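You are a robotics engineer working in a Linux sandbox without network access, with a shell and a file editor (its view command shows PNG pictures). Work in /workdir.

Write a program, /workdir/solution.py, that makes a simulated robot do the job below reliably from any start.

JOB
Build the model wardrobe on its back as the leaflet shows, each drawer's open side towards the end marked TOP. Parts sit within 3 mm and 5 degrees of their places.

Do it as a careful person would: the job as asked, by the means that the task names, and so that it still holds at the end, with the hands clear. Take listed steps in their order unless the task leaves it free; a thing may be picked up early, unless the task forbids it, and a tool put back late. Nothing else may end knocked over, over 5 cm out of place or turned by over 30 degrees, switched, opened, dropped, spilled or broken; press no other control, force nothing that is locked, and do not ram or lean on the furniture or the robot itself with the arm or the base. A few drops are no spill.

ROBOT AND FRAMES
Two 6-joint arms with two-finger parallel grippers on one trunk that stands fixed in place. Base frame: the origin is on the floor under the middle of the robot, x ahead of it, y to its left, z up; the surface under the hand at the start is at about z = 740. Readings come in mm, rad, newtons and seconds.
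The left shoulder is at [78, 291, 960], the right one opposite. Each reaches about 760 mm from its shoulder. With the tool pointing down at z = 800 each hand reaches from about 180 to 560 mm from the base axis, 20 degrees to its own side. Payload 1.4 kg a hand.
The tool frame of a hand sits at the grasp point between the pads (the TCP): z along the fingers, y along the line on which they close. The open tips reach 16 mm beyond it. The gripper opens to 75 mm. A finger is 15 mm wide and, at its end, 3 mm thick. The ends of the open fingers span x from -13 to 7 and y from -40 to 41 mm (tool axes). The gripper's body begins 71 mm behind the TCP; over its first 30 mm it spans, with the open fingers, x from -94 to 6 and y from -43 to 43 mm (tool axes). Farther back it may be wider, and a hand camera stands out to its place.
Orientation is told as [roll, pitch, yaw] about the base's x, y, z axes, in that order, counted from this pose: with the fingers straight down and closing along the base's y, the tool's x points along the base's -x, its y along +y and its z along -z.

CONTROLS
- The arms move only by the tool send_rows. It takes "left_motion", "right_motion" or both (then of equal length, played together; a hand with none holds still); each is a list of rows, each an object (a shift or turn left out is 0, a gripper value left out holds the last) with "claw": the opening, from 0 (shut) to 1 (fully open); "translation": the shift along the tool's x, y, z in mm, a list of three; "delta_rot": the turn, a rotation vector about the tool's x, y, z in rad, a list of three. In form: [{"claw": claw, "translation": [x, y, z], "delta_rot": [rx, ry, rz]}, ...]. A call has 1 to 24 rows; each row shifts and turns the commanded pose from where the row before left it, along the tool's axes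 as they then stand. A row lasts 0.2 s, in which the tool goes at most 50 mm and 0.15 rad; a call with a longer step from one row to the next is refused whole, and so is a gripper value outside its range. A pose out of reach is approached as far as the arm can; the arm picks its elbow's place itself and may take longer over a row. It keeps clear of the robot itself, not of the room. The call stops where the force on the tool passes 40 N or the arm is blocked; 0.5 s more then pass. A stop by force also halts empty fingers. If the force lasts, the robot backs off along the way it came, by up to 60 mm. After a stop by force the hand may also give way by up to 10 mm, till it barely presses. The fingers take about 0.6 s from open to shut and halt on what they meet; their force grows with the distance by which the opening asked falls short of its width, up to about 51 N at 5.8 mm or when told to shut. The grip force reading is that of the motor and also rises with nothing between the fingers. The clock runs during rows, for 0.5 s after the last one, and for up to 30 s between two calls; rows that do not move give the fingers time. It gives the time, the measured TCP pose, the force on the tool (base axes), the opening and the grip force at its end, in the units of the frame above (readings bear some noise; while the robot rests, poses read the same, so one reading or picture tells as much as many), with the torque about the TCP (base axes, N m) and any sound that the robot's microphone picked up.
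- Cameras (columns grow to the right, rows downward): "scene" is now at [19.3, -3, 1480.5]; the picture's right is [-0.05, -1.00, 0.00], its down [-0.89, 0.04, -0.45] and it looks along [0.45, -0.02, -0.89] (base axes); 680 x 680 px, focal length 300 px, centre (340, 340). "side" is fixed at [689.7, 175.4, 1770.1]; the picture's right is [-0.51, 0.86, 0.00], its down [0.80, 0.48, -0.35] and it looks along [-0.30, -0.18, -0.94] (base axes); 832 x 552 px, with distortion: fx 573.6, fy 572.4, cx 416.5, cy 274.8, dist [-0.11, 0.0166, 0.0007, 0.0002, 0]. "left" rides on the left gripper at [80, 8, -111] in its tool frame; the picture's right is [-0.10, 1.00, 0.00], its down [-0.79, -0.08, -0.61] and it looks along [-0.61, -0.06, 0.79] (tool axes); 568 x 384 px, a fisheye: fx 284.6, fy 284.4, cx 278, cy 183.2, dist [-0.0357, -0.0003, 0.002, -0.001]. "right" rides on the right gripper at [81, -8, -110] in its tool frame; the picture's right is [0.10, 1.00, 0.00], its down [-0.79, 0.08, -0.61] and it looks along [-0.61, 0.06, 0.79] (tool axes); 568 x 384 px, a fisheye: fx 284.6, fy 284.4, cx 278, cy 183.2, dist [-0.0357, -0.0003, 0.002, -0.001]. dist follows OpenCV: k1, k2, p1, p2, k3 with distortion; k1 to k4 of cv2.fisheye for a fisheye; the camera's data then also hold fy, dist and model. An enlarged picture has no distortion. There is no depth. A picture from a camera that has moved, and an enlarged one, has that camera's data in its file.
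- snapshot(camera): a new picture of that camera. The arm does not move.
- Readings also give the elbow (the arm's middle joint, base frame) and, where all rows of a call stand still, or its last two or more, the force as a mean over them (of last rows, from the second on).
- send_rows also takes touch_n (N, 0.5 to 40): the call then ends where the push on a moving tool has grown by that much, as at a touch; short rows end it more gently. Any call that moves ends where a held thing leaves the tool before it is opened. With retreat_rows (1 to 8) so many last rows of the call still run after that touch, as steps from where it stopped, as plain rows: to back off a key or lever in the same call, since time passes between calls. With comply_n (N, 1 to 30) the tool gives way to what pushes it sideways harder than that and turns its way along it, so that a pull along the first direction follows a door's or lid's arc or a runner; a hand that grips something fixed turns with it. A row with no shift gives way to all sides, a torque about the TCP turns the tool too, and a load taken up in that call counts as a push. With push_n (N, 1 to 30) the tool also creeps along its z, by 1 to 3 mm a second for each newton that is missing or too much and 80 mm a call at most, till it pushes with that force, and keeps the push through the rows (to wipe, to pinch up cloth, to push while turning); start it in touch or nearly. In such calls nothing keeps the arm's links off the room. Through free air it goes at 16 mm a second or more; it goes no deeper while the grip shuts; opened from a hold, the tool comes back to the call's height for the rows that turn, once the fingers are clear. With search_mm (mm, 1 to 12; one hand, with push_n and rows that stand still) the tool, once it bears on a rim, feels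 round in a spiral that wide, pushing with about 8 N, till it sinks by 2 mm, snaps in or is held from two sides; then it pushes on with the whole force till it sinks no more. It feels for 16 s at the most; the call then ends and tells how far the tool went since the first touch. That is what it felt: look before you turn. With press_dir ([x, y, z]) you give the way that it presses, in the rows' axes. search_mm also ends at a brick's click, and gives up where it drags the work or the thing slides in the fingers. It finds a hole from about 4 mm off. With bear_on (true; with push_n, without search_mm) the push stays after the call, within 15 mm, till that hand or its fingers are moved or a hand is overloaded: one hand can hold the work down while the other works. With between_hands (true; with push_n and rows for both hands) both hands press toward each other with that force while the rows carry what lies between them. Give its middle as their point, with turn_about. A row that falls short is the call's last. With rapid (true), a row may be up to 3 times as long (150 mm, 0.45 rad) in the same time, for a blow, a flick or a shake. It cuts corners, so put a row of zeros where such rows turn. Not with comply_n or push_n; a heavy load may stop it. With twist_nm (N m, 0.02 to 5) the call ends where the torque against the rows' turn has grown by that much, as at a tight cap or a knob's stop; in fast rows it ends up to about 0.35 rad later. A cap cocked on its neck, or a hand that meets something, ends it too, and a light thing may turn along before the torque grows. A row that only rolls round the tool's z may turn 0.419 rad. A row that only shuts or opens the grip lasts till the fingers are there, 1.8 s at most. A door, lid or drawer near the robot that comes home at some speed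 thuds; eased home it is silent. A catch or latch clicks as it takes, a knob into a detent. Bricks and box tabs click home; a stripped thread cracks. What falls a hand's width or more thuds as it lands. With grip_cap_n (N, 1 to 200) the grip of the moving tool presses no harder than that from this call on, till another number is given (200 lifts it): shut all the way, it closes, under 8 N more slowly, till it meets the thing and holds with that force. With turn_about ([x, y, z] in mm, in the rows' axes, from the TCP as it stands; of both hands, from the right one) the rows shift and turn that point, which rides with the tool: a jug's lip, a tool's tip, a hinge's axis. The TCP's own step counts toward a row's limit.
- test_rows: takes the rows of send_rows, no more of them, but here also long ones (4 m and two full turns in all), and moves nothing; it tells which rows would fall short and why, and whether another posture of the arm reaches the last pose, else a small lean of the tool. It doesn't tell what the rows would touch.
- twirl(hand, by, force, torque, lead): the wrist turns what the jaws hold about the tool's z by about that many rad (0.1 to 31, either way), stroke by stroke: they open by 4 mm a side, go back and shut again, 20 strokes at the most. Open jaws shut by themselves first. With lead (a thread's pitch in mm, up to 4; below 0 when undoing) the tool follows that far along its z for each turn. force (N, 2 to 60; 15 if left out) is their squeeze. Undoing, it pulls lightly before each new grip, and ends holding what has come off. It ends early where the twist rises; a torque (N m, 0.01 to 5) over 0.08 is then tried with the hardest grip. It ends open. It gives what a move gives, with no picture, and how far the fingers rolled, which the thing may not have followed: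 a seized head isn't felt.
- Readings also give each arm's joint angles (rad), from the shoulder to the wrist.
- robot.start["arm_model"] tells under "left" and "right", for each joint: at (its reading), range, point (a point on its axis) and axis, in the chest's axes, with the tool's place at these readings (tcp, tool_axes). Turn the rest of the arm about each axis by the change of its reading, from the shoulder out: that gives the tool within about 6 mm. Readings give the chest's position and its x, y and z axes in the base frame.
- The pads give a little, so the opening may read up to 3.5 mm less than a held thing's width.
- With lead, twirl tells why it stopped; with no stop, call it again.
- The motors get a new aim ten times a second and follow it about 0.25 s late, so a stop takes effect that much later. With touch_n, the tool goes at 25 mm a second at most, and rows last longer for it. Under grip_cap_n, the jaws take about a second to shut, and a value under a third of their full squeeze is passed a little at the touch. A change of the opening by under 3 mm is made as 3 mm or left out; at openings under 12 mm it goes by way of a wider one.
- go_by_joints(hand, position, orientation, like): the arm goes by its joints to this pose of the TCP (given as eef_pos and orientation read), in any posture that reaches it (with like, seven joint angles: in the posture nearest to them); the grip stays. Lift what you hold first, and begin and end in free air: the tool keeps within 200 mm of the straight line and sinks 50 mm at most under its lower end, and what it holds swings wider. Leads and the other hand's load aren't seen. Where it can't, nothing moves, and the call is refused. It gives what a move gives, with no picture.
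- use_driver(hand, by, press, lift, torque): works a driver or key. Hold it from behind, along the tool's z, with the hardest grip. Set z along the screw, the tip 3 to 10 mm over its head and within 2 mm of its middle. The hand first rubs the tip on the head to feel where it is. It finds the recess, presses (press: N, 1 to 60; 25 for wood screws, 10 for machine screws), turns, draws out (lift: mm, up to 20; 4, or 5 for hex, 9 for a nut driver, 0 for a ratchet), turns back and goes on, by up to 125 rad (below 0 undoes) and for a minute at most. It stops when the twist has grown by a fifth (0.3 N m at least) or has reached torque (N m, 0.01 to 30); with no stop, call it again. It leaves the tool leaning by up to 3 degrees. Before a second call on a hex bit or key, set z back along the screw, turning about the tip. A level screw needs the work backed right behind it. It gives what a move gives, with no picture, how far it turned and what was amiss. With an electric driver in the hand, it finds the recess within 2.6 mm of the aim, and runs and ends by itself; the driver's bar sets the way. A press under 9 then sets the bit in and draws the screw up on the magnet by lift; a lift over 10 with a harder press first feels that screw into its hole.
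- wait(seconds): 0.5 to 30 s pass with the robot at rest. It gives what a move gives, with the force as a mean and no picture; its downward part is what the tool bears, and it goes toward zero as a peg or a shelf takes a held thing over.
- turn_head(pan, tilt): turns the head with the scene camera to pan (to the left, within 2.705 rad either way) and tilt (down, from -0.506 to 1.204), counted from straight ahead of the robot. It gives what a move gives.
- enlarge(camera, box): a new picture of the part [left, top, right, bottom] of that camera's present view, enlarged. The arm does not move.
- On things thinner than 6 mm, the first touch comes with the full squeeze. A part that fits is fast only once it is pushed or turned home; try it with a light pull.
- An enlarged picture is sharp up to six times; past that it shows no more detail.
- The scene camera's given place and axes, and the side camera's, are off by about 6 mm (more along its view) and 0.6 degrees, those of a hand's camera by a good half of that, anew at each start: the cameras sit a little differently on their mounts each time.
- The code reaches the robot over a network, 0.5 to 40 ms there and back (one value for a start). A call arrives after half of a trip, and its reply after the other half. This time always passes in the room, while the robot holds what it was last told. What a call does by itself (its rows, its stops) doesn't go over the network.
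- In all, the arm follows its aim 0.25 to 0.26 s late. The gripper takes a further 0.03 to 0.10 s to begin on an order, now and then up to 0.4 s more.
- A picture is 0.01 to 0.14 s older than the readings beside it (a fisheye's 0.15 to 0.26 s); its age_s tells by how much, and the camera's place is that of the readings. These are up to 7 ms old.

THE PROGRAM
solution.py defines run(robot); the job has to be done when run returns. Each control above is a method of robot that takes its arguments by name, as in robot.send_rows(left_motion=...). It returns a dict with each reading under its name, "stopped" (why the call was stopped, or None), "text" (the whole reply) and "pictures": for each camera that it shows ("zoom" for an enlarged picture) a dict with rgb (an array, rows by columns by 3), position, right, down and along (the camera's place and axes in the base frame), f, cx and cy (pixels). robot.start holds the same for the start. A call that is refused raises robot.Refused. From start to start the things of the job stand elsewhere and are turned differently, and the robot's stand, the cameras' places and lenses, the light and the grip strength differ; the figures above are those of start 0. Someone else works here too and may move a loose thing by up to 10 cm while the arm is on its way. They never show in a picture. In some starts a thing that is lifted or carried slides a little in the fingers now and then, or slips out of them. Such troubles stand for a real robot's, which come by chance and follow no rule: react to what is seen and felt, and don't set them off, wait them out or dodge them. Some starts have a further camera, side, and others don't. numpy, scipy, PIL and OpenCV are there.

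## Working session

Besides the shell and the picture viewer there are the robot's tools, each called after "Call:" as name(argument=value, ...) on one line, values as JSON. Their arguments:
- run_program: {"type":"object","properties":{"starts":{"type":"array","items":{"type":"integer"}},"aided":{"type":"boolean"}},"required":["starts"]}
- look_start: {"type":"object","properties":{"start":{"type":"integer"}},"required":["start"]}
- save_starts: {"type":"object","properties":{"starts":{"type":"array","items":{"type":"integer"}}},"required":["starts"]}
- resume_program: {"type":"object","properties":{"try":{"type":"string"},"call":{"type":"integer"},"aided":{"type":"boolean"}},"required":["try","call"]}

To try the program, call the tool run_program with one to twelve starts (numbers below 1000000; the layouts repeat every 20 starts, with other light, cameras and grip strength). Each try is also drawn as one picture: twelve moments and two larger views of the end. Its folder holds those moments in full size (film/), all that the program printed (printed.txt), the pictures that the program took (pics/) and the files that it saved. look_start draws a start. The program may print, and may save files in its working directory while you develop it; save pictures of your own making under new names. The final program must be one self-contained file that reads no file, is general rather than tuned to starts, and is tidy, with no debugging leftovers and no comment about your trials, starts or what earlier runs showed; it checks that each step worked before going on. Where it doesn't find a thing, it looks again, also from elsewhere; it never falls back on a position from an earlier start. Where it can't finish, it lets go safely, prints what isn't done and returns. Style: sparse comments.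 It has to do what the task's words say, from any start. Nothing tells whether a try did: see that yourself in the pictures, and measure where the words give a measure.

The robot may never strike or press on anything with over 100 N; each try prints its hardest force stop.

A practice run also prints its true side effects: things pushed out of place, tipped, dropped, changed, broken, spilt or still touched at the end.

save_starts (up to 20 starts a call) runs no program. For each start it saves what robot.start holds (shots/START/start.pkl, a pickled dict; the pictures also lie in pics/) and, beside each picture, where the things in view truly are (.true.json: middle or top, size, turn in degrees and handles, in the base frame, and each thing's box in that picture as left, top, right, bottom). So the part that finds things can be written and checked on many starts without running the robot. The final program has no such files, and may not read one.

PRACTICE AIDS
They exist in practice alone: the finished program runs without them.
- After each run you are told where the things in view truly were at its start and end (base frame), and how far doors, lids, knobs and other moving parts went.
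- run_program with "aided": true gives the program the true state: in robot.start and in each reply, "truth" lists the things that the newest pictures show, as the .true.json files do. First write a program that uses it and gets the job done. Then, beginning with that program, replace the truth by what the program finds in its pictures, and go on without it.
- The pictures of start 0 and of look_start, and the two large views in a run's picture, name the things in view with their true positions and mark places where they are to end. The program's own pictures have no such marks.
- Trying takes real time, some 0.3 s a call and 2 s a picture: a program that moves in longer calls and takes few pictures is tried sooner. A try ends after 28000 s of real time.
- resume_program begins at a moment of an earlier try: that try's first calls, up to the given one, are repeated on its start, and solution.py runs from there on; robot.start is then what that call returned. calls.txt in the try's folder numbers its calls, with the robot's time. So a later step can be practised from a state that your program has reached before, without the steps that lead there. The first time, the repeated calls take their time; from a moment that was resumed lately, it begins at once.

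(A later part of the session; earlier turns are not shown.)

```bash
cd /workdir && ls shots/0/pics shots/1/pics; cat > /tmp/a.py <<'EOF'
import json,pickle,glob
for s in range(20):
    st=pickle.load(open(f'shots/{s}/start.pkl','rb'))
    th={}
    for f in glob.glob(f'shots/{s}/pics/*.true.json'):
        for t in json.load(open(f))['things']:
            th[(t['name'],tuple(t['centre']))]=t
    print('---',s,list(st['pictures']),st['left_eef_pos'],st['right_eef_pos'],st['head pan, tilt'],st['chest position'],st['chest axes'][0], st['pictures']['scene']['position'],st['pictures']['scene']['f'])
    print('; '.join(f"{k[0].replace('model ','')[:14]} {[int(c) for c in t['centre']]} {int(t['yaw'])}" + (f" {[int(c) for c in t['size']]}" if s<3 else '') for k,t in sorted(th.items())))
EOF
python3 /tmp/a.py
python3 - <<'EOF'
from PIL import Image
ims=[Image.open(f'/workdir/shots/{s}/pics/000_scene.png').crop((120,130,560,440)) for s in range(20)]
for k in range(2):
    W=Image.new('RGB',(440*3,310*4))
    for i,im in enumerate(ims[k*10:k*10+10]): W.paste(im,((i%3)*440,(i//3)*310))
    W.save(f'/tmp/m{k}.png')
EOF
```

```text
shots/0/pics:
000_left.json
000_left.png
000_left.true.json
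000_right.json
000_right.png
000_right.true.json
000_scene.json
000_scene.png
000_scene.true.json
000_side.json
000_side.png
000_side.true.json

shots/1/pics:
000_left.json
000_left.png
000_left.true.json
000_right.json
000_right.png
000_right.true.json
000_scene.json
000_scene.png
000_scene.true.json
000_side.json
000_side.png
000_side.true.json
--- 0 ['scene', 'right', 'left', 'side'] [290.7, 163.6, 1004.2] [292.3, -419.2, 999.8] [-0.045, 1.107] [0.0, -0.0, 960.0] [1.0, -0.0004, 0.0] [  19.3   -3.  1480.5] 299.7
drawer bay sid [413, -225, 782] -90 [9, 250, 68]; grooved back p [381, -9, 747] -90 [238, 264, 15]; hanging bay si [413, 145, 782] -90 [9, 250, 68]; long shelf [337, 265, 774] -90 [6, 126, 53]; long shelf [489, 265, 774] -90 [6, 126, 53]; clothes rail [415, 414, 762] -90 [8, 8, 126]; divider [413, -185, 782] -90 [9, 225, 68]; drawer insert [367, -440, 776] 172 [75, 37, 73]; drawer insert [533, -402, 776] 132 [75, 37, 73]; drawer insert [606, -302, 776] -42 [75, 37, 73]; floor board [413, 185, 782] -90 [9, 211, 68]; roof board [413, 225, 782] -90 [9, 211, 68]; short shelf [340, -305, 774] -90 [6, 82, 53]; short shelf [340, -265, 774] -90 [6, 82, 53]; short shelf [486, -305, 774] -90 [6, 82, 53]; short shelf [486, -265, 774] -90 [6, 82, 53]
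--- 1 ['scene', 'right', 'left', 'side'] [288.4, 169.4, 990.1] [287.5, -424.2, 989.9] [-0.141, 1.087] [0.1, 0.1, 960.1] [1.0, -0.0004, 0.0] [  20.1   -9.4 1481.8] 260.2
drawer bay sid [463, -225, 782] -90 [9, 250, 68]; grooved back p [439, -18, 747] -93 [238, 264, 15]; hanging bay si [463, 145, 782] -90 [9, 250, 68]; long shelf [387, 265, 774] -90 [6, 126, 53]; long shelf [539, 265, 774] -90 [6, 126, 53]; clothes rail [465, 414, 762] -90 [8, 8, 126]; divider [463, -185, 782] -90 [9, 225, 68]; drawer insert [297, -496, 776] -133 [75, 37, 73]; drawer insert [328, -390, 776] -14 [75, 37, 73]; drawer insert [621, -510, 776] 111 [75, 37, 73]; floor board [463, 185, 782] -90 [9, 211, 68]; roof board [463, 225, 782] -90 [9, 211, 68]; short shelf [390, -305, 774] -90 [6, 82, 53]; short shelf [390, -265, 774] -90 [6, 82, 53]; short shelf [536, -305, 774] -90 [6, 82, 53]; short shelf [536, -265, 774] -90 [6, 82, 53]
--- 2 ['scene', 'right', 'left', 'side'] [279.2, 182.1, 1007.1] [287.6, -427.0, 1005.1] [-0.15, 1.201] [-0.1, -0.1, 960.1] [1.0, -0.0004, 0.0] [  11.4   -8.7 1474.7] 284.2
drawer bay sid [413, -225, 782] -90 [9, 250, 68]; grooved back p [401, -31, 747] -89 [238, 264, 15]; hanging bay si [413, 145, 782] -90 [9, 250, 68]; long shelf [337, 265, 774] -90 [6, 126, 53]; long shelf [489, 265, 774] -90 [6, 126, 53]; clothes rail [415, 414, 762] -90 [8, 8, 126]; divider [413, -185, 782] -90 [9, 225, 68]; drawer insert [306, -481, 776] 105 [75, 37, 73]; drawer insert [391, -475, 776] -73 [75, 37, 73]; drawer insert [432, -382, 776] -173 [75, 37, 73]; floor board [413, 185, 782] -90 [9, 211, 68]; roof board [413, 225, 782] -90 [9, 211, 68]; short shelf [340, -305, 774] -90 [6, 82, 53]; short shelf [340, -265, 774] -90 [6, 82, 53]; short shelf [486, -305, 774] -90 [6, 82, 53]; short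 shelf [486, -265, 774] -90 [6, 82, 53]
--- 3 ['scene', 'right', 'left', 'side'] [332.7, 215.0, 958.3] [286.6, -429.3, 956.9] [-0.108, 1.075] [-0.1, -0.0, 960.0] [1.0, 0.0, 0.0] [  21.1   -7.3 1482.6] 278.8
drawer bay sid [463, -225, 782] -90; grooved back p [435, -29, 747] -86; hanging bay si [463, 145, 782] -90; long shelf [387, 265, 774] -90; long shelf [539, 265, 774] -90; clothes rail [465, 414, 762] -90; divider [463, -185, 782] -90; drawer insert [279, -270, 776] 143; drawer insert [352, -470, 776] -80; drawer insert [501, -401, 776] 93; floor board [463, 185, 782] -90; roof board [463, 225, 782] -90; short shelf [390, -305, 774] -90; short shelf [390, -265, 774] -90; short shelf [536, -305, 774] -90; short shelf [536, -265, 774] -90
--- 4 ['scene', 'right', 'left', 'side'] [325.5, 224.6, 998.6] [286.2, -427.1, 954.5] [-0.138, 1.164] [-0.0, 0.0, 960.0] [1.0, 0.0, 0.0] [  14.2   -8.3 1476.8] 263.0
drawer bay sid [463, -225, 782] -90; grooved back p [422, -31, 747] -88; hanging bay si [463, 145, 782] -90; long shelf [387, 265, 774] -90; long shelf [539, 265, 774] -90; clothes rail [465, 414, 762] -90; divider [463, -185, 782] -90; drawer insert [330, -355, 776] 169; drawer insert [442, -536, 776] 41; drawer insert [550, -390, 776] -39; floor board [463, 185, 782] -90; roof board [463, 225, 782] -90; short shelf [390, -305, 774] -90; short shelf [390, -265, 774] -90; short shelf [536, -305, 774] -90; short shelf [536, -265, 774] -90
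--- 5 ['scene', 'right', 'left', 'side'] [315.5, 236.4, 958.4] [286.9, -425.5, 955.2] [-0.199, 1.141] [0.2, -0.0, 960.1] [1.0, -0.0004, 0.0] [  15.5  -12.4 1478.3] 314.6
drawer bay sid [463, -225, 782] -90; grooved back p [396, -29, 747] -89; hanging bay si [463, 145, 782] -90; long shelf [387, 265, 774] -90; long shelf [539, 265, 774] -90; clothes rail [465, 414, 762] -90; divider [463, -185, 782] -90; drawer insert [341, -535, 776] -76; drawer insert [527, -534, 776] 89; drawer insert [646, -450, 776] -45; floor board [463, 185, 782] -90; roof board [463, 225, 782] -90; short shelf [390, -305, 774] -90; short shelf [390, -265, 774] -90; short shelf [536, -305, 774] -90; short shelf [536, -265, 774] -90
--- 6 ['scene', 'right', 'left', 'side'] [310.7, 245.3, 957.7] [319.9, -93.5, 958.7] [-0.014, 0.988] [0.0, -0.1, 960.0] [1.0, -0.0004, 0.0] [ 2.7600e+01 -1.1000e+00  1.4887e+03] 255.7
drawer bay sid [463, -225, 782] -90; grooved back p [445, -26, 747] -90; hanging bay si [463, 145, 782] -90; long shelf [387, 265, 774] -90; long shelf [539, 265, 774] -90; clothes rail [465, 414, 762] -90; divider [463, -185, 782] -90; drawer insert [282, -301, 776] -22; drawer insert [563, -505, 776] 31; drawer insert [657, -368, 776] 120; floor board [463, 185, 782] -90; roof board [463, 225, 782] -90; short shelf [390, -305, 774] -90; short shelf [390, -265, 774] -90; short shelf [536, -305, 774] -90; short shelf [536, -265, 774] -90
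--- 7 ['scene', 'right', 'left', 'side'] [374.5, 225.0, 958.5] [287.1, -422.0, 955.7] [-0.002, 1.082] [-0.2, 0.1, 960.0] [1.0, -0.0004, 0.0] [ 2.1100e+01 -1.0000e-01  1.4821e+03] 323.9
drawer bay sid [413, -225, 782] -90; grooved back p [404, -13, 747] -93; hanging bay si [413, 145, 782] -90; long shelf [337, 265, 774] -90; long shelf [489, 265, 774] -90; clothes rail [415, 414, 762] -90; divider [413, -185, 782] -90; drawer insert [383, -366, 776] 53; drawer insert [493, -524, 776] 65; drawer insert [627, -317, 776] -59; floor board [413, 185, 782] -90; roof board [413, 225, 782] -90; short shelf [340, -305, 774] -90; short shelf [340, -265, 774] -90; short shelf [486, -305, 774] -90; short shelf [486, -265, 774] -90
--- 8 ['scene', 'right', 'left', 'side'] [231.3, 495.7, 977.3] [287.8, -424.4, 957.0] [-0.106, 1.093] [-0.0, -0.0, 960.1] [1.0, -0.0004, 0.0] [  20.    -7.  1481.4] 318.2
drawer bay sid [463, -225, 782] -90; grooved back p [385, -12, 747] -98; hanging bay si [463, 145, 782] -90; long shelf [387, 265, 774] -90; long shelf [539, 265, 774] -90; clothes rail [465, 414, 762] -90; divider [463, -185, 782] -90; drawer insert [417, -456, 776] -51; drawer insert [548, -428, 776] 56; drawer insert [729, -334, 776] -119; floor board [463, 185, 782] -90; roof board [463, 225, 782] -90; short shelf [390, -305, 774] -90; short shelf [390, -265, 774] -90; short shelf [536, -305, 774] -90; short shelf [536, -265, 774] -90
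--- 9 ['scene', 'right', 'left', 'side'] [342.7, 196.3, 959.2] [284.1, -429.3, 957.9] [-0.014, 0.969] [0.1, -0.1, 960.0] [1.0, 0.0, 0.0] [ 2.8900e+01 -1.0000e+00  1.4902e+03] 305.2
drawer bay sid [463, -225, 782] -90; grooved back p [490, -23, 747] 174; hanging bay si [463, 145, 782] -90; long shelf [387, 265, 774] -90; long shelf [539, 265, 774] -90; clothes rail [465, 414, 762] -90; divider [463, -185, 782] -90; drawer insert [272, -358, 776] -99; drawer insert [492, -402, 776] -77; drawer insert [628, -310, 776] -109; floor board [463, 185, 782] -90; roof board [463, 225, 782] -90; short shelf [390, -305, 774] -90; short shelf [390, -265, 774] -90; short shelf [536, -305, 774] -90; short shelf [536, -265, 774] -90
--- 10 ['scene', 'right', 'left', 'side'] [232.9, 493.4, 990.9] [285.9, -426.1, 984.8] [-0.117, 1.012] [0.1, 0.0, 960.0] [1.0, -0.0004, 0.0] [  25.5   -8.4 1487. ] 297.7
drawer bay sid [463, -225, 782] -90; grooved back p [408, -22, 747] -91; hanging bay si [463, 145, 782] -90; long shelf [387, 265, 774] -90; long shelf [539, 265, 774] -90; clothes rail [465, 414, 762] -90; divider [463, -185, 782] -90; drawer insert [281, -398, 776] -42; drawer insert [508, -388, 776] 149; drawer insert [692, -384, 776] -59; floor board [463, 185, 782] -90; roof board [463, 225, 782] -90; short shelf [390, -305, 774] -90; short shelf [390, -265, 774] -90; short shelf [536, -305, 774] -90; short shelf [536, -265, 774] -90
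--- 11 ['scene', 'right', 'left', 'side'] [327.0, 215.0, 957.5] [270.9, -40.6, 986.1] [-0.117, 1.131] [-0.0, 0.0, 960.0] [1.0, -0.0004, 0.0] [  17.    -7.4 1478.9] 261.7
drawer bay sid [413, -225, 782] -90; grooved back p [368, -30, 747] -91; hanging bay si [413, 145, 782] -90; long shelf [337, 265, 774] -90; long shelf [489, 265, 774] -90; clothes rail [415, 414, 762] -90; divider [413, -185, 782] -90; drawer insert [313, -459, 776] -143; drawer insert [474, -513, 776] -90; drawer insert [573, -387, 776] 146; floor board [413, 185, 782] -90; roof board [413, 225, 782] -90; short shelf [340, -305, 774] -90; short shelf [340, -265, 774] -90; short shelf [486, -305, 774] -90; short shelf [486, -265, 774] -90
--- 12 ['scene', 'right', 'left', 'side'] [346.5, 189.6, 959.2] [285.6, -424.5, 954.0] [-0.073, 1.065] [0.1, -0.0, 960.1] [1.0, -0.0004, 0.0] [  22.2   -5.  1483.3] 278.2
drawer bay sid [463, -225, 782] -90; grooved back p [409, -17, 747] -97; hanging bay si [463, 145, 782] -90; long shelf [387, 265, 774] -90; long shelf [539, 265, 774] -90; clothes rail [465, 414, 762] -90; divider [463, -185, 782] -90; drawer insert [432, -436, 776] 75; drawer insert [638, -451, 776] -75; drawer insert [680, -240, 776] -31; floor board [463, 185, 782] -90; roof board [463, 225, 782] -90; short shelf [390, -305, 774] -90; short shelf [390, -265, 774] -90; short shelf [536, -305, 774] -90; short shelf [536, -265, 774] -90
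--- 13 ['scene', 'right', 'left', 'side'] [276.5, 189.8, 1022.6] [288.9, -423.3, 992.9] [-0.194, 1.108] [0.1, 0.1, 959.9] [1.0, -0.0004, 0.0] [  17.9  -12.5 1480.3] 290.3
drawer bay sid [413, -225, 782] -90; grooved back p [406, -17, 747] -85; hanging bay si [413, 145, 782] -90; long shelf [337, 265, 774] -90; long shelf [489, 265, 774] -90; clothes rail [415, 414, 762] -90; divider [413, -185, 782] -90; drawer insert [242, -482, 776] -38; drawer insert [382, -379, 776] 7; drawer insert [577, -443, 776] -175; floor board [413, 185, 782] -90; roof board [413, 225, 782] -90; short shelf [340, -305, 774] -90; short shelf [340, -265, 774] -90; short shelf [486, -305, 774] -90; short shelf [486, -265, 774] -90
--- 14 ['scene', 'right', 'left', 'side'] [274.2, 184.7, 1022.6] [268.9, -39.6, 996.1] [-0.061, 1.089] [0.0, 0.0, 960.1] [1.0, 0.0, 0.0] [  20.4   -4.1 1481.6] 285.3
drawer bay sid [463, -225, 782] -90; grooved back p [432, -22, 747] -92; hanging bay si [463, 145, 782] -90; long shelf [387, 265, 774] -90; long shelf [539, 265, 774] -90; clothes rail [465, 414, 762] -90; divider [463, -185, 782] -90; drawer insert [283, -288, 776] 164; drawer insert [471, -502, 776] -21; drawer insert [662, -415, 776] -128; floor board [463, 185, 782] -90; roof board [463, 225, 782] -90; short shelf [390, -305, 774] -90; short shelf [390, -265, 774] -90; short shelf [536, -305, 774] -90; short shelf [536, -265, 774] -90
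--- 15 ['scene', 'right', 'left', 'side'] [347.7, 254.6, 958.6] [286.6, -428.1, 957.2] [-0.093, 0.983] [-0.1, 0.0, 960.0] [1.0, -0.0004, 0.0] [  27.7   -6.8 1489.2] 346.4
drawer bay sid [463, -225, 782] -90; grooved back p [408, -25, 747] -91; hanging bay si [463, 145, 782] -90; long shelf [387, 265, 774] -90; long shelf [539, 265, 774] -90; clothes rail [465, 414, 762] -90; divider [463, -185, 782] -90; drawer insert [305, -398, 776] 29; drawer insert [499, -387, 776] -179; drawer insert [585, -482, 776] 67; floor board [463, 185, 782] -90; roof board [463, 225, 782] -90; short shelf [390, -305, 774] -90; short shelf [390, -265, 774] -90; short shelf [536, -305, 774] -90; short shelf [536, -265, 774] -90
--- 16 ['scene', 'right', 'left', 'side'] [288.5, 170.7, 985.8] [287.7, -425.0, 977.6] [-0.103, 1.164] [0.0, 0.0, 959.8] [1.0, -0.0004, 0.0] [  14.5   -6.2 1476.8] 334.3
drawer bay sid [413, -225, 782] -90; grooved back p [426, -29, 747] -89; hanging bay si [413, 145, 782] -90; long shelf [337, 265, 774] -90; long shelf [489, 265, 774] -90; clothes rail [415, 414, 762] -90; divider [413, -185, 782] -90; drawer insert [374, -497, 776] -102; drawer insert [396, -352, 776] 166; drawer insert [576, -460, 776] 116; floor board [413, 185, 782] -90; roof board [413, 225, 782] -90; short shelf [340, -305, 774] -90; short shelf [340, -265, 774] -90; short shelf [486, -305, 774] -90; short shelf [486, -265, 774] -90
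--- 17 ['scene', 'right', 'left', 'side'] [349.6, 185.2, 958.4] [286.6, -426.2, 955.6] [-0.157, 1.122] [-0.0, -0.0, 960.0] [1.0, -0.0004, 0.0] [  17.3  -10.1 1479.5] 346.5
drawer bay sid [463, -225, 782] -90; grooved back p [418, -16, 747] -94; hanging bay si [463, 145, 782] -90; long shelf [387, 265, 774] -90; long shelf [539, 265, 774] -90; clothes rail [465, 414, 762] -90; divider [463, -185, 782] -90; drawer insert [342, -529, 776] 15; drawer insert [478, -387, 776] -133; drawer insert [501, -515, 776] 149; floor board [463, 185, 782] -90; roof board [463, 225, 782] -90; short shelf [390, -305, 774] -90; short shelf [390, -265, 774] -90; short shelf [536, -305, 774] -90; short shelf [536, -265, 774] -90
--- 18 ['scene', 'right', 'left', 'side'] [370.2, 235.5, 958.7] [286.0, -426.8, 954.9] [-0.082, 1.145] [0.1, 0.2, 960.1] [1.0, -0.0004, 0.0] [  16.1   -5.1 1477.9] 331.1
drawer bay sid [463, -225, 782] -90; grooved back p [430, -19, 747] -88; hanging bay si [463, 145, 782] -90; long shelf [387, 265, 774] -90; long shelf [539, 265, 774] -90; clothes rail [465, 414, 762] -90; divider [463, -185, 782] -90; drawer insert [291, -376, 776] 122; drawer insert [430, -431, 776] -148; drawer insert [612, -436, 776] -41; floor board [463, 185, 782] -90; roof board [463, 225, 782] -90; short shelf [390, -305, 774] -90; short shelf [390, -265, 774] -90; short shelf [536, -305, 774] -90; short shelf [536, -265, 774] -90
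--- 19 ['scene', 'right', 'left', 'side'] [313.5, 242.0, 958.2] [285.6, -428.9, 957.6] [-0.127, 0.927] [-0.0, 0.1, 960.1] [1.0, -0.0004, 0.0] [  31.    -9.9 1493.4] 274.8
drawer bay sid [463, -225, 782] -90; grooved back p [431, -27, 747] -90; hanging bay si [463, 145, 782] -90; long shelf [387, 265, 774] -90; long shelf [539, 265, 774] -90; clothes rail [465, 414, 762] -90; divider [463, -185, 782] -90; drawer insert [277, -435, 776] -104; drawer insert [395, -355, 776] -162; drawer insert [514, -501, 776] 131; floor board [463, 185, 782] -90; roof board [463, 225, 782] -90; short shelf [390, -305, 774] -90; short shelf [390, -265, 774] -90; short shelf [536, -305, 774] -90; short shelf [536, -265, 774] -90
```

View /tmp/m0.png

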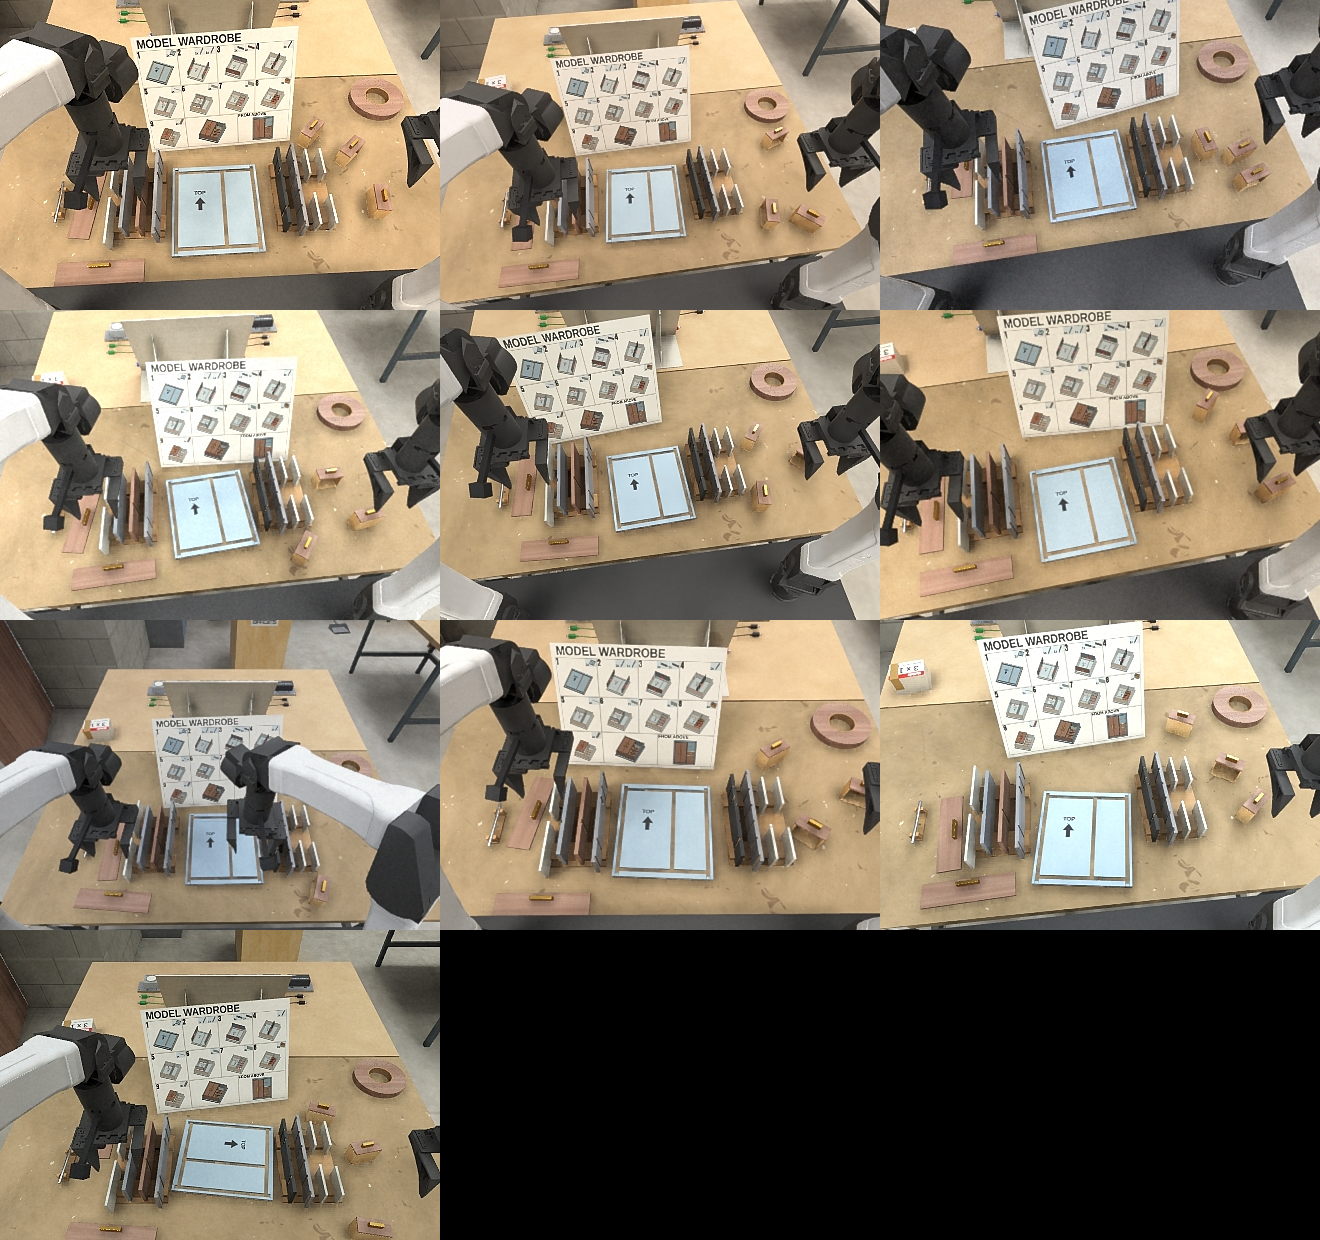

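View /tmp/m1.png

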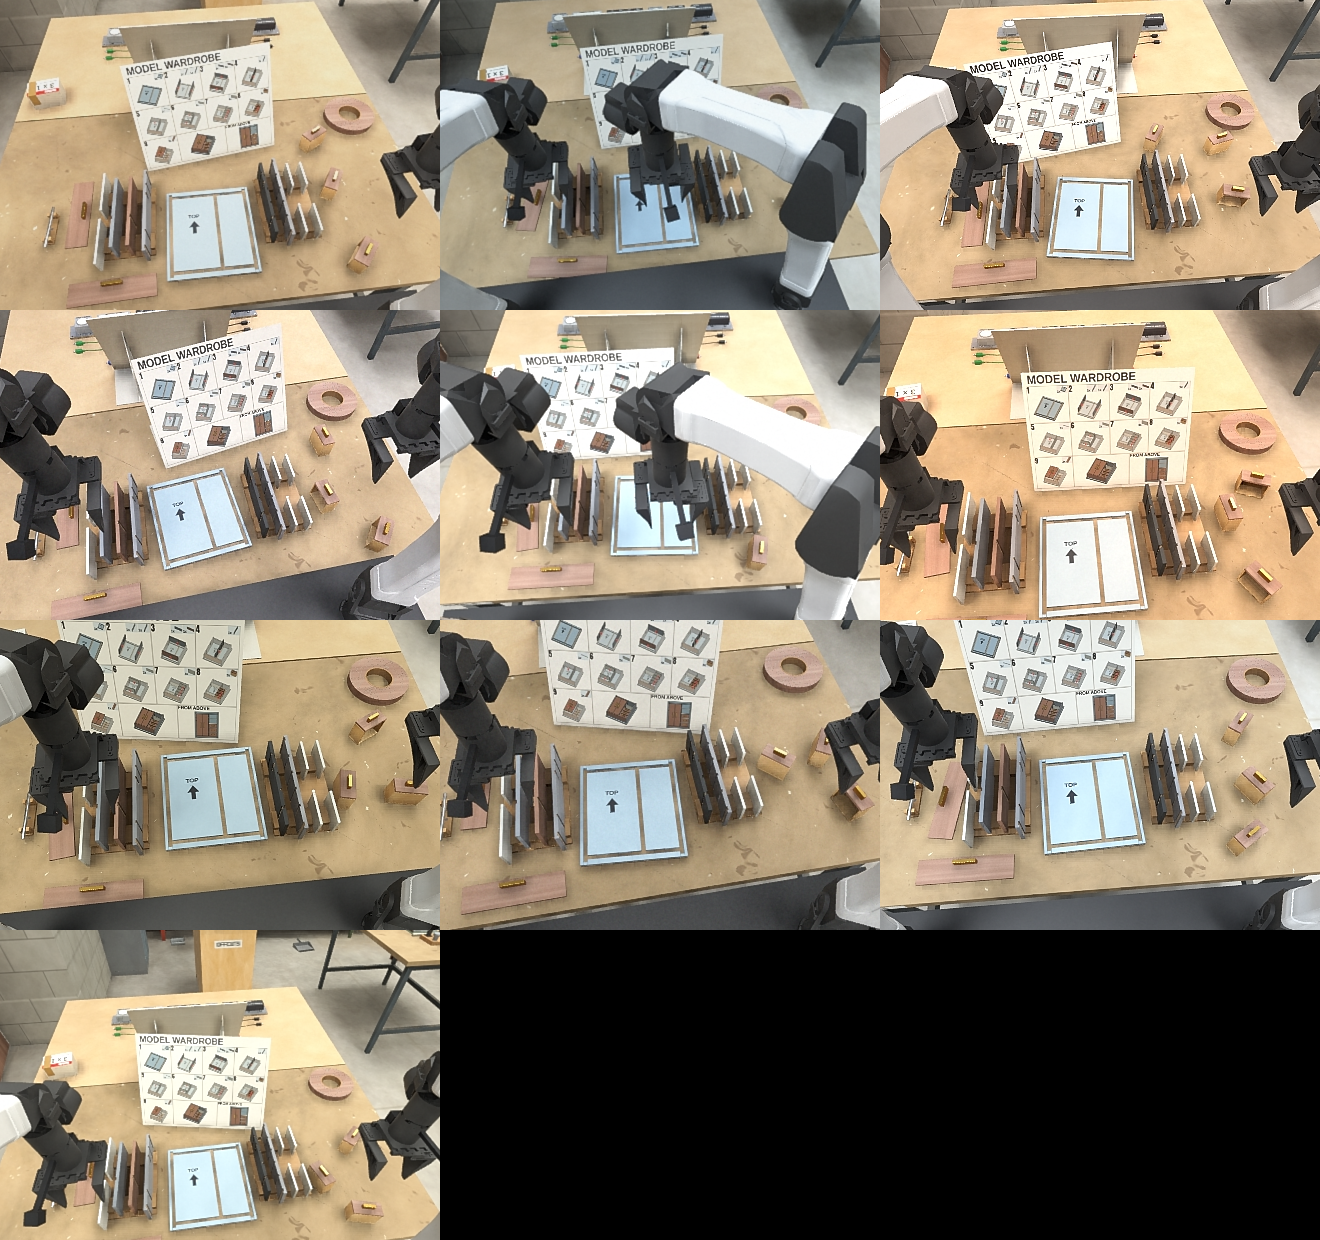

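Call:
look_start(start=9)

```text
time: 0.0
left_eef_pos: [342.7, 196.3, 959.2]
left_orientation: [0.0, -0.007, -0.005]
left_ft_force: [0.4, 0.3, 0.0]
left_ft_torque: [0.01, 0.01, 0.02]
left_finger_gap: 75.1
left_gripper_force: 0.1
left_joint angles: [0.309, 0.267, 0.0, 1.604, 1.265, 1.573, 0.305]
left_elbow: [145.0, 273.0, 1215.0]
right_eef_pos: [284.1, -429.3, 957.9]
right_orientation: [-0.009, 0.002, -0.004]
right_ft_force: [0.5, 0.3, 0.0]
right_ft_torque: [0.01, -0.01, -0.01]
right_finger_gap: 75.1
right_gripper_force: 0.0
right_joint angles: [-0.443, 0.099, 0.0, 1.81, 1.23, 1.58, -0.44]
right_elbow: [102.1, -320.1, 1222.9]
chest position: [0.1, -0.1, 960.0]
chest axes: [[1.0, 0.0, 0.0], [0.0, 1.0, 0.0], [0.0, 0.0, 1.0]]
head pan, tilt: [-0.014, 0.969]
pictures: runs/003_start9/pics/000_scene.png, runs/003_start9/pics/000_right.png, runs/003_start9/pics/000_left.png, runs/003_start9/pics/000_side.png
```

```bash
cd /workdir; mkdir -p dev; cat > solution.py <<'EOF'
import numpy as np, time
from scipy.spatial.transform import Rotation as Rot
R0=np.diag([-1.,1,-1])
def pose(r,h):
    return np.array(r[h+'_eef_pos']), Rot.from_euler('xyz',r[h+'_orientation']).as_matrix()@R0
def run(robot):
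    r=robot.start
    t=time.time()
    def show(tag,r):
        nonlocal t
        print('=====',tag, round(time.time()-t,2), {k:type(v).__name__ for k,v in r.items()} if tag=='first' else '', list(r.get('pictures',{})))
        print(r['text']); t=time.time()
    r=robot.send_rows(left_motion=[{'translation':[0,30,0]}]*8); show('first',r)
    print(type(r['pictures']))
    r=robot.send_rows(left_motion=[{'translation':[0,0,0]}]*2); show('still',r)
    r=robot.send_rows(left_motion=[{'translation':[0,0,1]}]*1); show('1mm',r)
    r=robot.send_rows(left_motion=[{'translation':[0,0,1]}]*1); show('1mm',r)
    r=robot.wait(seconds=0.5); show('wait',r)
    r=robot.snapshot(camera='left'); show('snap',r)
    r=robot.enlarge(camera='left',box=[184,50,384,250]); show('enl',r)
    print({a:(b if a!='rgb' else b.shape) for a,b in r['pictures']['zoom'].items()})
    r=robot.enlarge(camera='left',box=[0,0,568,384]); show('enl',r)
    print({a:(b if a!='rgb' else b.shape) for a,b in r['pictures']['zoom'].items()})
    r=robot.enlarge(camera='left',box=[20,20,120,120]); show('enl',r)
    print({a:(b if a!='rgb' else b.shape) for a,b in r['pictures']['zoom'].items()})
    r=robot.enlarge(camera='side',box=[300,180,560,420]); show('enl',r)
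    print({a:(b if a!='rgb' else b.shape) for a,b in r['pictures']['zoom'].items()})
    r=robot.test_rows(left_motion=[{'translation':[-600,0,0]}]); show('test',r)
    r=robot.turn_head(pan=0.3,tilt=1.0); show('head',r)
    t0=time.process_time(); a=np.random.rand(1000,1000); b=a@a; print('cpu',time.process_time()-t0)
    import os,cv2,scipy; print(os.cpu_count(),cv2.__version__,scipy.__version__,np.__version__, os.getcwd())
EOF
```

```text
(no output)
```

Call:
run_program(starts=[0])

```text
start 0: the program ran to its end; ended at 7 s after 12 calls; force stops 0; side effects: none; picture: runs/004_start0/film.png
truly, at the start (base frame, mm): grooved back panel middle [381.0, -9.0, 747.0], turned -90.0 degrees; hanging bay side middle [413.0, 145.0, 782.0], turned -90.0 degrees; drawer bay side middle [413.0, -225.0, 782.0], turned -90.0 degrees; model floor board middle [413.0, 185.0, 782.0], turned -90.0 degrees; model roof board middle [413.0, 225.0, 782.0], turned -90.0 degrees; model divider middle [413.0, -185.0, 782.0], turned -90.0 degrees; model clothes rail middle [415.0, 414.0, 762.0], turned -90.0 degrees; long model shelf middle [337.0, 265.0, 774.0], turned -90.0 degrees; long model shelf middle [489.0, 265.0, 774.0], turned -90.0 degrees; short model shelf middle [340.0, -265.0, 774.0], turned -90.0 degrees; short model shelf middle [486.0, -265.0, 774.0], turned -90.0 degrees; short model shelf middle [340.0, -305.0, 774.0], turned -90.0 degrees; short model shelf middle [486.0, -305.0, 774.0], turned -90.0 degrees; model drawer insert middle [367.0, -440.0, 776.0], turned 172.0 degrees; model drawer insert middle [606.0, -302.0, 776.0], turned -42.0 degrees; model drawer insert middle [533.0, -402.0, 776.0], turned 132.0 degrees
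truly, at the end (base frame, mm): grooved back panel middle [381.0, -9.0, 747.0], turned -90.0 degrees; hanging bay side middle [413.0, 145.0, 782.0], turned -90.0 degrees; drawer bay side middle [413.0, -225.0, 782.0], turned -90.0 degrees; model floor board middle [413.0, 185.0, 782.0], turned -90.0 degrees; model roof board middle [413.0, 225.0, 782.0], turned -90.0 degrees; model divider middle [413.0, -185.0, 782.0], turned -90.0 degrees; model clothes rail middle [415.0, 414.0, 762.0], turned -90.0 degrees; long model shelf middle [337.0, 265.0, 774.0], turned -90.0 degrees; long model shelf middle [489.0, 265.0, 774.0], turned -90.0 degrees; short model shelf middle [340.0, -265.0, 774.0], turned -90.0 degrees; short model shelf middle [486.0, -265.0, 774.0], turned -90.0 degrees; short model shelf middle [340.0, -305.0, 774.0], turned -90.0 degrees; short model shelf middle [486.0, -305.0, 774.0], turned -90.0 degrees; model drawer insert middle [367.0, -440.0, 776.0], turned 172.0 degrees; model drawer insert middle [606.0, -302.0, 776.0], turned -42.0 degrees; model drawer insert middle [533.0, -402.0, 776.0], turned 132.0 degrees
osition: [0.0, -0.0, 960.0]
chest axes: [[1.0, 0.0, 0.0], [0.0, 1.0, 0.0], [0.0, 0.0, 1.0]]
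head pan, tilt: [-0.045, 1.107]
===== snap 1.21  ['left']
taken
===== enl 0.78  ['zoom']
2.47 times; it has an f, cx and cy of its own
{'position': array([ 208.5,  413. , 1111.2]), 'right': array([ 9.640e-02,  9.954e-01, -9.000e-04]), 'down': array([ 0.7839, -0.0754,  0.6164]), 'along': array([ 0.6134, -0.0602, -0.7874]), 'f': 701.8, 'cx': 264.8, 'cy': 385.4, 'age_s': 0.209, 'rgb': (568, 568, 3)}
===== enl 0.77  ['zoom']
0.47 times; it has an f, cx and cy of its own
{'position': array([ 208.5,  413. , 1111.2]), 'right': array([ 9.640e-02,  9.954e-01, -9.000e-04]), 'down': array([ 0.7839, -0.0754,  0.6164]), 'along': array([ 0.6134, -0.0602, -0.7874]), 'f': 132.4, 'cx': 283.8, 'cy': 283.8, 'age_s': 0.206, 'rgb': (568, 568, 3)}
===== enl 0.67  ['zoom']
1.06 times; it has an f, cx and cy of its own
{'position': array([ 208.5,  413. , 1111.2]), 'right': array([ 9.640e-02,  9.954e-01, -9.000e-04]), 'down': array([ 0.7839, -0.0754,  0.6164]), 'along': array([ 0.6134, -0.0602, -0.7874]), 'f': 301.0, 'cx': 645.3, 'cy': 645.3, 'age_s': 0.226, 'rgb': (568, 568, 3)}
===== enl 0.86  ['zoom']
2.26 times; it has an f, cx and cy of its own
{'position': array([ 689.7,  175.4, 1770.1]), 'right': array([-0.5147,  0.8574,  0.    ]), 'down': array([ 0.8018,  0.4814, -0.3542]), 'along': array([-0.3037, -0.1823, -0.9352]), 'f': 1296.6, 'cx': 384.7, 'cy': 216.9, 'age_s': 0.099, 'rgb': (550, 832, 3)}
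===== test 0.14  []
left hand would fall short: row 1 (row 1: joint 4 at its end (1 is at the shoulder); short by 487.0 mm and 0.0 rad; no clear posture reaches the last pose from here)
===== head 0.43  []
time: 6.9
left_eef_pos: [288.9, 405.2, 1001.8]
left_orientation: [-0.002, -0.006, 0.0]
left_ft_force: [-0.2, -0.1, 0.5]
left_ft_torque: [0.06, 0.0, 0.0]
left_finger_gap: 75.0
left_gripper_force: 0.1
left_joint angles: [-0.37, 0.077, 0.0, 1.66, 1.403, 1.567, -0.37]
left_elbow: [96.9, 314.1, 1223.0]
right_eef_pos: [292.6, -419.0, 999.8]
right_orientation: [-0.002, -0.005, -0.004]
right_ft_force: [0.1, -0.9, 0.3]
right_ft_torque: [0.04, 0.0, 0.0]
right_finger_gap: 75.0
right_gripper_force: 0.0
right_joint angles: [-0.407, 0.106, 0.0, 1.634, 1.396, 1.571, -0.403]
right_elbow: [103.9, -319.0, 1222.1]
chest position: [0.0, -0.0, 960.0]
chest axes: [[1.0, 0.0, 0.0], [0.0, 1.0, 0.0], [0.0, 0.0, 1.0]]
head pan, tilt: [0.302, 1.0]
cpu 0.07229885400000002
2 4.12.0 1.16.1 2.3.5 /workdir/runs/004_start0
```

```bash
cd /workdir; ls -t runs | head -1; d=runs/$(ls -t runs | head -1); cat $d/printed.txt | grep -v -E '^(right_|chest|head pan)' ; cat $d/calls.txt; ls $d/pics
```

```text
004_start0
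===== first 0.83 {'stopped': 'NoneType', 'text': 'str', 'time': 'float', 'left_eef_pos': 'list', 'left_orientation': 'list', 'left_ft_force': 'list', 'left_ft_torque': 'list', 'left_finger_gap': 'float', 'left_gripper_force': 'float', 'left_joint angles': 'list', 'left_elbow': 'list', 'right_eef_pos': 'list', 'right_orientation': 'list', 'right_ft_force': 'list', 'right_ft_torque': 'list', 'right_finger_gap': 'float', 'right_gripper_force': 'float', 'right_joint angles': 'list', 'right_elbow': 'list', "left joints allow a turn about the tool's z of": 'list', 'chest position': 'list', 'chest axes': 'list', 'head pan, tilt': 'list', 'pictures': 'dict'} []
time: 2.2
left_eef_pos: [288.5, 405.0, 1002.0]
left_orientation: [-0.002, -0.004, -0.002]
left_ft_force: [-1.2, -0.1, -1.1]
left_ft_torque: [0.0, 0.02, -0.01]
left_finger_gap: 75.0
left_gripper_force: 0.0
left_joint angles: [-0.368, 0.075, 0.0, 1.66, 1.405, 1.569, -0.37]
left_elbow: [96.9, 314.1, 1223.0]
left joints allow a turn about the tool's z of: [1.745, -2.618]
<class 'dict'>
===== still 0.33  []
time: 3.1
left_eef_pos: [288.5, 405.4, 1001.8]
left_orientation: [-0.002, -0.004, 0.002]
left_ft_force: [-0.6, -1.1, -1.4]
left_mean force: [-0.75, -0.45, -0.75]
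left_ft_torque: [0.01, 0.02, -0.01]
left_finger_gap: 75.0
left_gripper_force: 0.1
left_joint angles: [-0.372, 0.075, 0.0, 1.66, 1.403, 1.567, -0.37]
left_elbow: [96.9, 314.1, 1223.0]
left joints allow a turn about the tool's z of: [1.745, -2.618]
===== 1mm 0.31  []
time: 3.8
left_eef_pos: [289.1, 405.2, 1001.8]
left_orientation: [-0.002, -0.006, 0.0]
left_ft_force: [-0.1, -0.3, 0.3]
left_ft_torque: [0.02, 0.04, -0.01]
left_finger_gap: 75.0
left_gripper_force: 0.1
left_joint angles: [-0.37, 0.075, 0.0, 1.66, 1.401, 1.567, -0.37]
left_elbow: [96.9, 314.1, 1223.0]
left joints allow a turn about the tool's z of: [1.745, -2.618]
===== 1mm 0.32  []
time: 4.5
left_eef_pos: [288.8, 405.2, 1001.8]
left_orientation: [-0.002, -0.006, 0.0]
left_ft_force: [0.2, -0.2, -0.1]
left_ft_torque: [0.01, -0.01, 0.01]
left_finger_gap: 75.0
left_gripper_force: 0.2
left_joint angles: [-0.37, 0.075, 0.0, 1.66, 1.403, 1.567, -0.37]
left_elbow: [96.9, 314.1, 1223.0]
left joints allow a turn about the tool's z of: [1.745, -2.618]
===== wait 0.4  []
time: 5.5
left_eef_pos: [288.8, 405.2, 1001.8]
left_orientation: [-0.002, -0.006, 0.0]
left_ft_force: [-0.5, -0.1, 0.0]
left_mean force: [-0.3, -0.3, 0.53]
left_ft_torque: [-0.03, 0.03, 0.02]
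left_finger_gap: 75.0
left_gripper_force: 0.0
left_joint angles: [-0.37, 0.075, 0.0, 1.66, 1.403, 1.567, -0.37]
left_elbow: [96.9, 314.1, 1223.0]
===== snap 1.21  ['left']
taken
===== enl 0.78  ['zoom']
2.47 times; it has an f, cx and cy of its own
{'position': array([ 208.5,  413. , 1111.2]), 'right': array([ 9.640e-02,  9.954e-01, -9.000e-04]), 'down': array([ 0.7839, -0.0754,  0.6164]), 'along': array([ 0.6134, -0.0602, -0.7874]), 'f': 701.8, 'cx': 264.8, 'cy': 385.4, 'age_s': 0.209, 'rgb': (568, 568, 3)}
===== enl 0.77  ['zoom']
0.47 times; it has an f, cx and cy of its own
{'position': array([ 208.5,  413. , 1111.2]), 'right': array([ 9.640e-02,  9.954e-01, -9.000e-04]), 'down': array([ 0.7839, -0.0754,  0.6164]), 'along': array([ 0.6134, -0.0602, -0.7874]), 'f': 132.4, 'cx': 283.8, 'cy': 283.8, 'age_s': 0.206, 'rgb': (568, 568, 3)}
===== enl 0.67  ['zoom']
1.06 times; it has an f, cx and cy of its own
{'position': array([ 208.5,  413. , 1111.2]), 'right': array([ 9.640e-02,  9.954e-01, -9.000e-04]), 'down': array([ 0.7839, -0.0754,  0.6164]), 'along': array([ 0.6134, -0.0602, -0.7874]), 'f': 301.0, 'cx': 645.3, 'cy': 645.3, 'age_s': 0.226, 'rgb': (568, 568, 3)}
===== enl 0.86  ['zoom']
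2.26 times; it has an f, cx and cy of its own
{'position': array([ 689.7,  175.4, 1770.1]), 'right': array([-0.5147,  0.8574,  0.    ]), 'down': array([ 0.8018,  0.4814, -0.3542]), 'along': array([-0.3037, -0.1823, -0.9352]), 'f': 1296.6, 'cx': 384.7, 'cy': 216.9, 'age_s': 0.099, 'rgb': (550, 832, 3)}
===== test 0.14  []
left hand would fall short: row 1 (row 1: joint 4 at its end (1 is at the shoulder); short by 487.0 mm and 0.0 rad; no clear posture reaches the last pose from here)
===== head 0.43  []
time: 6.9
left_eef_pos: [288.9, 405.2, 1001.8]
left_orientation: [-0.002, -0.006, 0.0]
left_ft_force: [-0.2, -0.1, 0.5]
left_ft_torque: [0.06, 0.0, 0.0]
left_finger_gap: 75.0
left_gripper_force: 0.1
left_joint angles: [-0.37, 0.077, 0.0, 1.66, 1.403, 1.567, -0.37]
left_elbow: [96.9, 314.1, 1223.0]
cpu 0.07229885400000002
2 4.12.0 1.16.1 2.3.5 /workdir/runs/004_start0
1 2.2 s send_rows
2 3.1 s send_rows
3 3.8 s send_rows
4 4.5 s send_rows
5 5.5 s wait
6 5.6 s snapshot
7 5.6 s enlarge
8 5.6 s enlarge
9 5.6 s enlarge
10 5.7 s enlarge
11 5.7 s test_rows
12 6.9 s turn_head
000_left.json
000_left.png
000_right.json
000_right.png
000_scene.json
000_scene.png
000_side.json
000_side.png
007_left.json
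007_left.png
008_zoom.json
008_zoom.png
009_zoom.json
009_zoom.png
010_zoom.json
010_zoom.png
011_zoom.json
011_zoom.png
```

View /workdir/runs/003_start9/pics/000_scene.png

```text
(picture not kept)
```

View /workdir/runs/004_start0/film.png

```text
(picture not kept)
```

View /workdir/runs/004_start0/pics/008_zoom.png

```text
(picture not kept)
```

View /workdir/runs/004_start0/pics/007_left.png

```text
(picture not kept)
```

```bash
cd /workdir && cat > dev/kin0.py <<'EOF'
import numpy as np, pickle
from scipy.spatial.transform import Rotation as Rot
from scipy.optimize import least_squares
R0=np.diag([-1.,1,-1])
J=[0,1,3,4,5,6]
class Kin:
    def __init__(s,m):
        s.at=np.array(m['at'])[J]; s.lim=np.array(m['range'])[J]
        s.p=np.array(m['point'])[J]+[0,0,960]; s.a=np.array(m['axis'])[J]; s.a/=np.linalg.norm(s.a,axis=1)[:,None]
        s.tcp=np.array(m['tcp'])+[0,0,960]; s.R=Rot.from_matrix(np.array(m['tool_axes']).T).as_matrix()
    def fk(s,q,jac=False):
        R=np.eye(3); t=np.zeros(3); A=[];P=[]
        for i in range(6):
            A.append(R@s.a[i]);P.append(R@s.p[i]+t)
            Ri=Rot.from_rotvec(s.a[i]*(q[i]-s.at[i])).as_matrix()
            t=t+R@(s.p[i]-Ri@s.p[i]); R=R@Ri
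        p=R@s.tcp+t
        if jac:
            A=np.array(A);P=np.array(P)
            return p,R@s.R,np.vstack([np.cross(A,p-P).T,A.T])
        return p,R@s.R
    def ik(s,p,R,q=None):
        if q is None:
            q=np.array([0,0.6,1.5,1.0,1.57,0]); az=np.arctan2(p[1]-s.p[0,1],p[0]-s.p[0,0]); q[0]=az*s.a[0,2]
            yaw=np.arctan2(-R[1,0],-R[0,0]); d=(yaw-az+np.pi)%(2*np.pi)-np.pi
            q[5]=np.clip(d*np.sign(s.a[5,2]),-2,2)
        q=q.copy()
        for it in range(60):
            pp,RR,Jm=s.fk(q,True)
            e=np.r_[p-pp,Rot.from_matrix(R@RR.T).as_rotvec()*200]
            if np.linalg.norm(e)<0.01: break
            Jm[3:]*=200
            dq=np.linalg.solve(Jm.T@Jm+np.eye(6)*20,Jm.T@e)
            dq*=min(1,0.4/np.abs(dq).max()); q=np.clip(q+dq,s.lim[:,0],s.lim[:,1])
        return q,np.linalg.norm(e)
def toolR(yaw,lean=0):
    return Rot.from_euler('z',yaw,degrees=True).as_matrix()@Rot.from_euler('y',-lean,degrees=True).as_matrix()@R0
if __name__=='__main__':
    st=pickle.load(open('/workdir/shots/0/start.pkl','rb'))
    K={h:Kin(st['arm_model'][h]) for h in('left','right')}
    for s in range(1,8):
        s2=pickle.load(open(f'/workdir/shots/{s}/start.pkl','rb'))
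        for h in K:
            p,R=K[h].fk(np.array(s2['arm_model'][h]['at'])[J]); print(h,(p-s2[h+'_eef_pos']).round(1),end=' ')
        print()
    for h in K:
      for z in (800,900):
        for yaw in (0,90,-90):
            print(h,'z',z,'yaw',yaw)
            for x in range(620,190,-40):
                print(x,''.join('#' if K[h].ik(np.array([x,y,z]),toolR(yaw))[1]<0.5 else '.' for y in range(300,-301,-30)))
EOF
python3 dev/kin0.py > /tmp/reach.txt; head -7 /tmp/reach.txt; tail -n +8 /tmp/reach.txt | split -l 12 -d - /tmp/rr_; paste /tmp/rr_0[0-5] | expand -t 28; paste /tmp/rr_0[6-9] /tmp/rr_1* | expand -t 28
```

```text
left [-0.3 -0.  -0.1] right [-0.1  0.  -0.1] 
left [0.1 0.1 0.1] right [0.3 0.  0. ] 
left [ 0.1 -0.3 -0.1] right [-0.  -0.1  0. ] 
left [-0.2 -0.1  0. ] right [-0.1  0.   0.1] 
left [-0.2  0.1 -0.2] right [0.  0.1 0. ] 
left [-0.1 -0.   0.1] right [-0.   0.1  0.1] 
left [-0.1  0.2 -0.1] right [ 0.2  0.1 -0. ] 
left z 800 yaw 0            left z 800 yaw 90           left z 800 yaw -90          left z 900 yaw 0            left z 900 yaw 90           left z 900 yaw -90
620 .....................   620 .....................   620 .....................   620 .....................   620 .....................   620 .....................
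580 .....................   580 #####................   580 ###..................   580 .....................   580 .....................   580 .....................
540 ###..................   540 ##########...........   540 #######..............   540 .....................   540 ######...............   540 ###..................
500 ########.............   500 ##########...........   500 #########............   500 ####.................   500 ##########...........   500 #######..............
460 ##########...........   460 #########............   460 ###########..........   460 ########.............   460 #########............   460 #########............
420 ############.........   420 ########.............   420 ############.........   420 ##########...........   420 ########.............   420 ##########...........
380 #############........   380 ########.............   380 #############........   380 ############.........   380 ########.............   380 ############.........
340 ###############......   340 #######..............   340 ##############.......   340 #############........   340 #######..............   340 #############........
300 ###############......   300 ######...............   300 ###############......   300 ##############.......   300 ######...............   300 ##############.......
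260 ################.....   260 ######...............   260 ###############......   260 ###############......   260 ######...............   260 ##############.......
220 #################....   220 #####................   220 ################.....   220 ################.....   220 #####................   220 ###############......
right z 800 yaw 0           right z 800 yaw 90          right z 800 yaw -90         right z 900 yaw 0           right z 900 yaw 90          right z 900 yaw -90
620 .....................   620 .....................   620 .....................   620 .....................   620 .....................   620 .....................
580 .....................   580 ..................###   580 ...............######   580 .....................   580 .....................   580 .....................
540 ..................###   540 ..............#######   540 ...........##########   540 .....................   540 ..................###   540 ...............######
500 .............########   500 ............#########   500 ...........##########   500 .................####   500 ..............#######   500 ...........##########
460 ...........##########   460 ..........###########   460 ............#########   460 .............########   460 ............#########   460 ............#########
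420 .........############   420 .........############   420 .............########   420 ...........##########   420 ...........##########   420 .............########
380 ........#############   380 ........#############   380 .............########   380 .........############   380 .........############   380 .............########
340 ......###############   340 .......##############   340 ..............#######   340 ........#############   340 ........#############   340 ..............#######
300 ......###############   300 ......###############   300 ...............######   300 .......##############   300 .......##############   300 ...............######
260 .....################   260 ......###############   260 ...............######   260 ......###############   260 .......##############   260 ...............######
220 ....#################   220 .....################   220 ................#####   220 .....################   220 ......###############   220 ................#####
```

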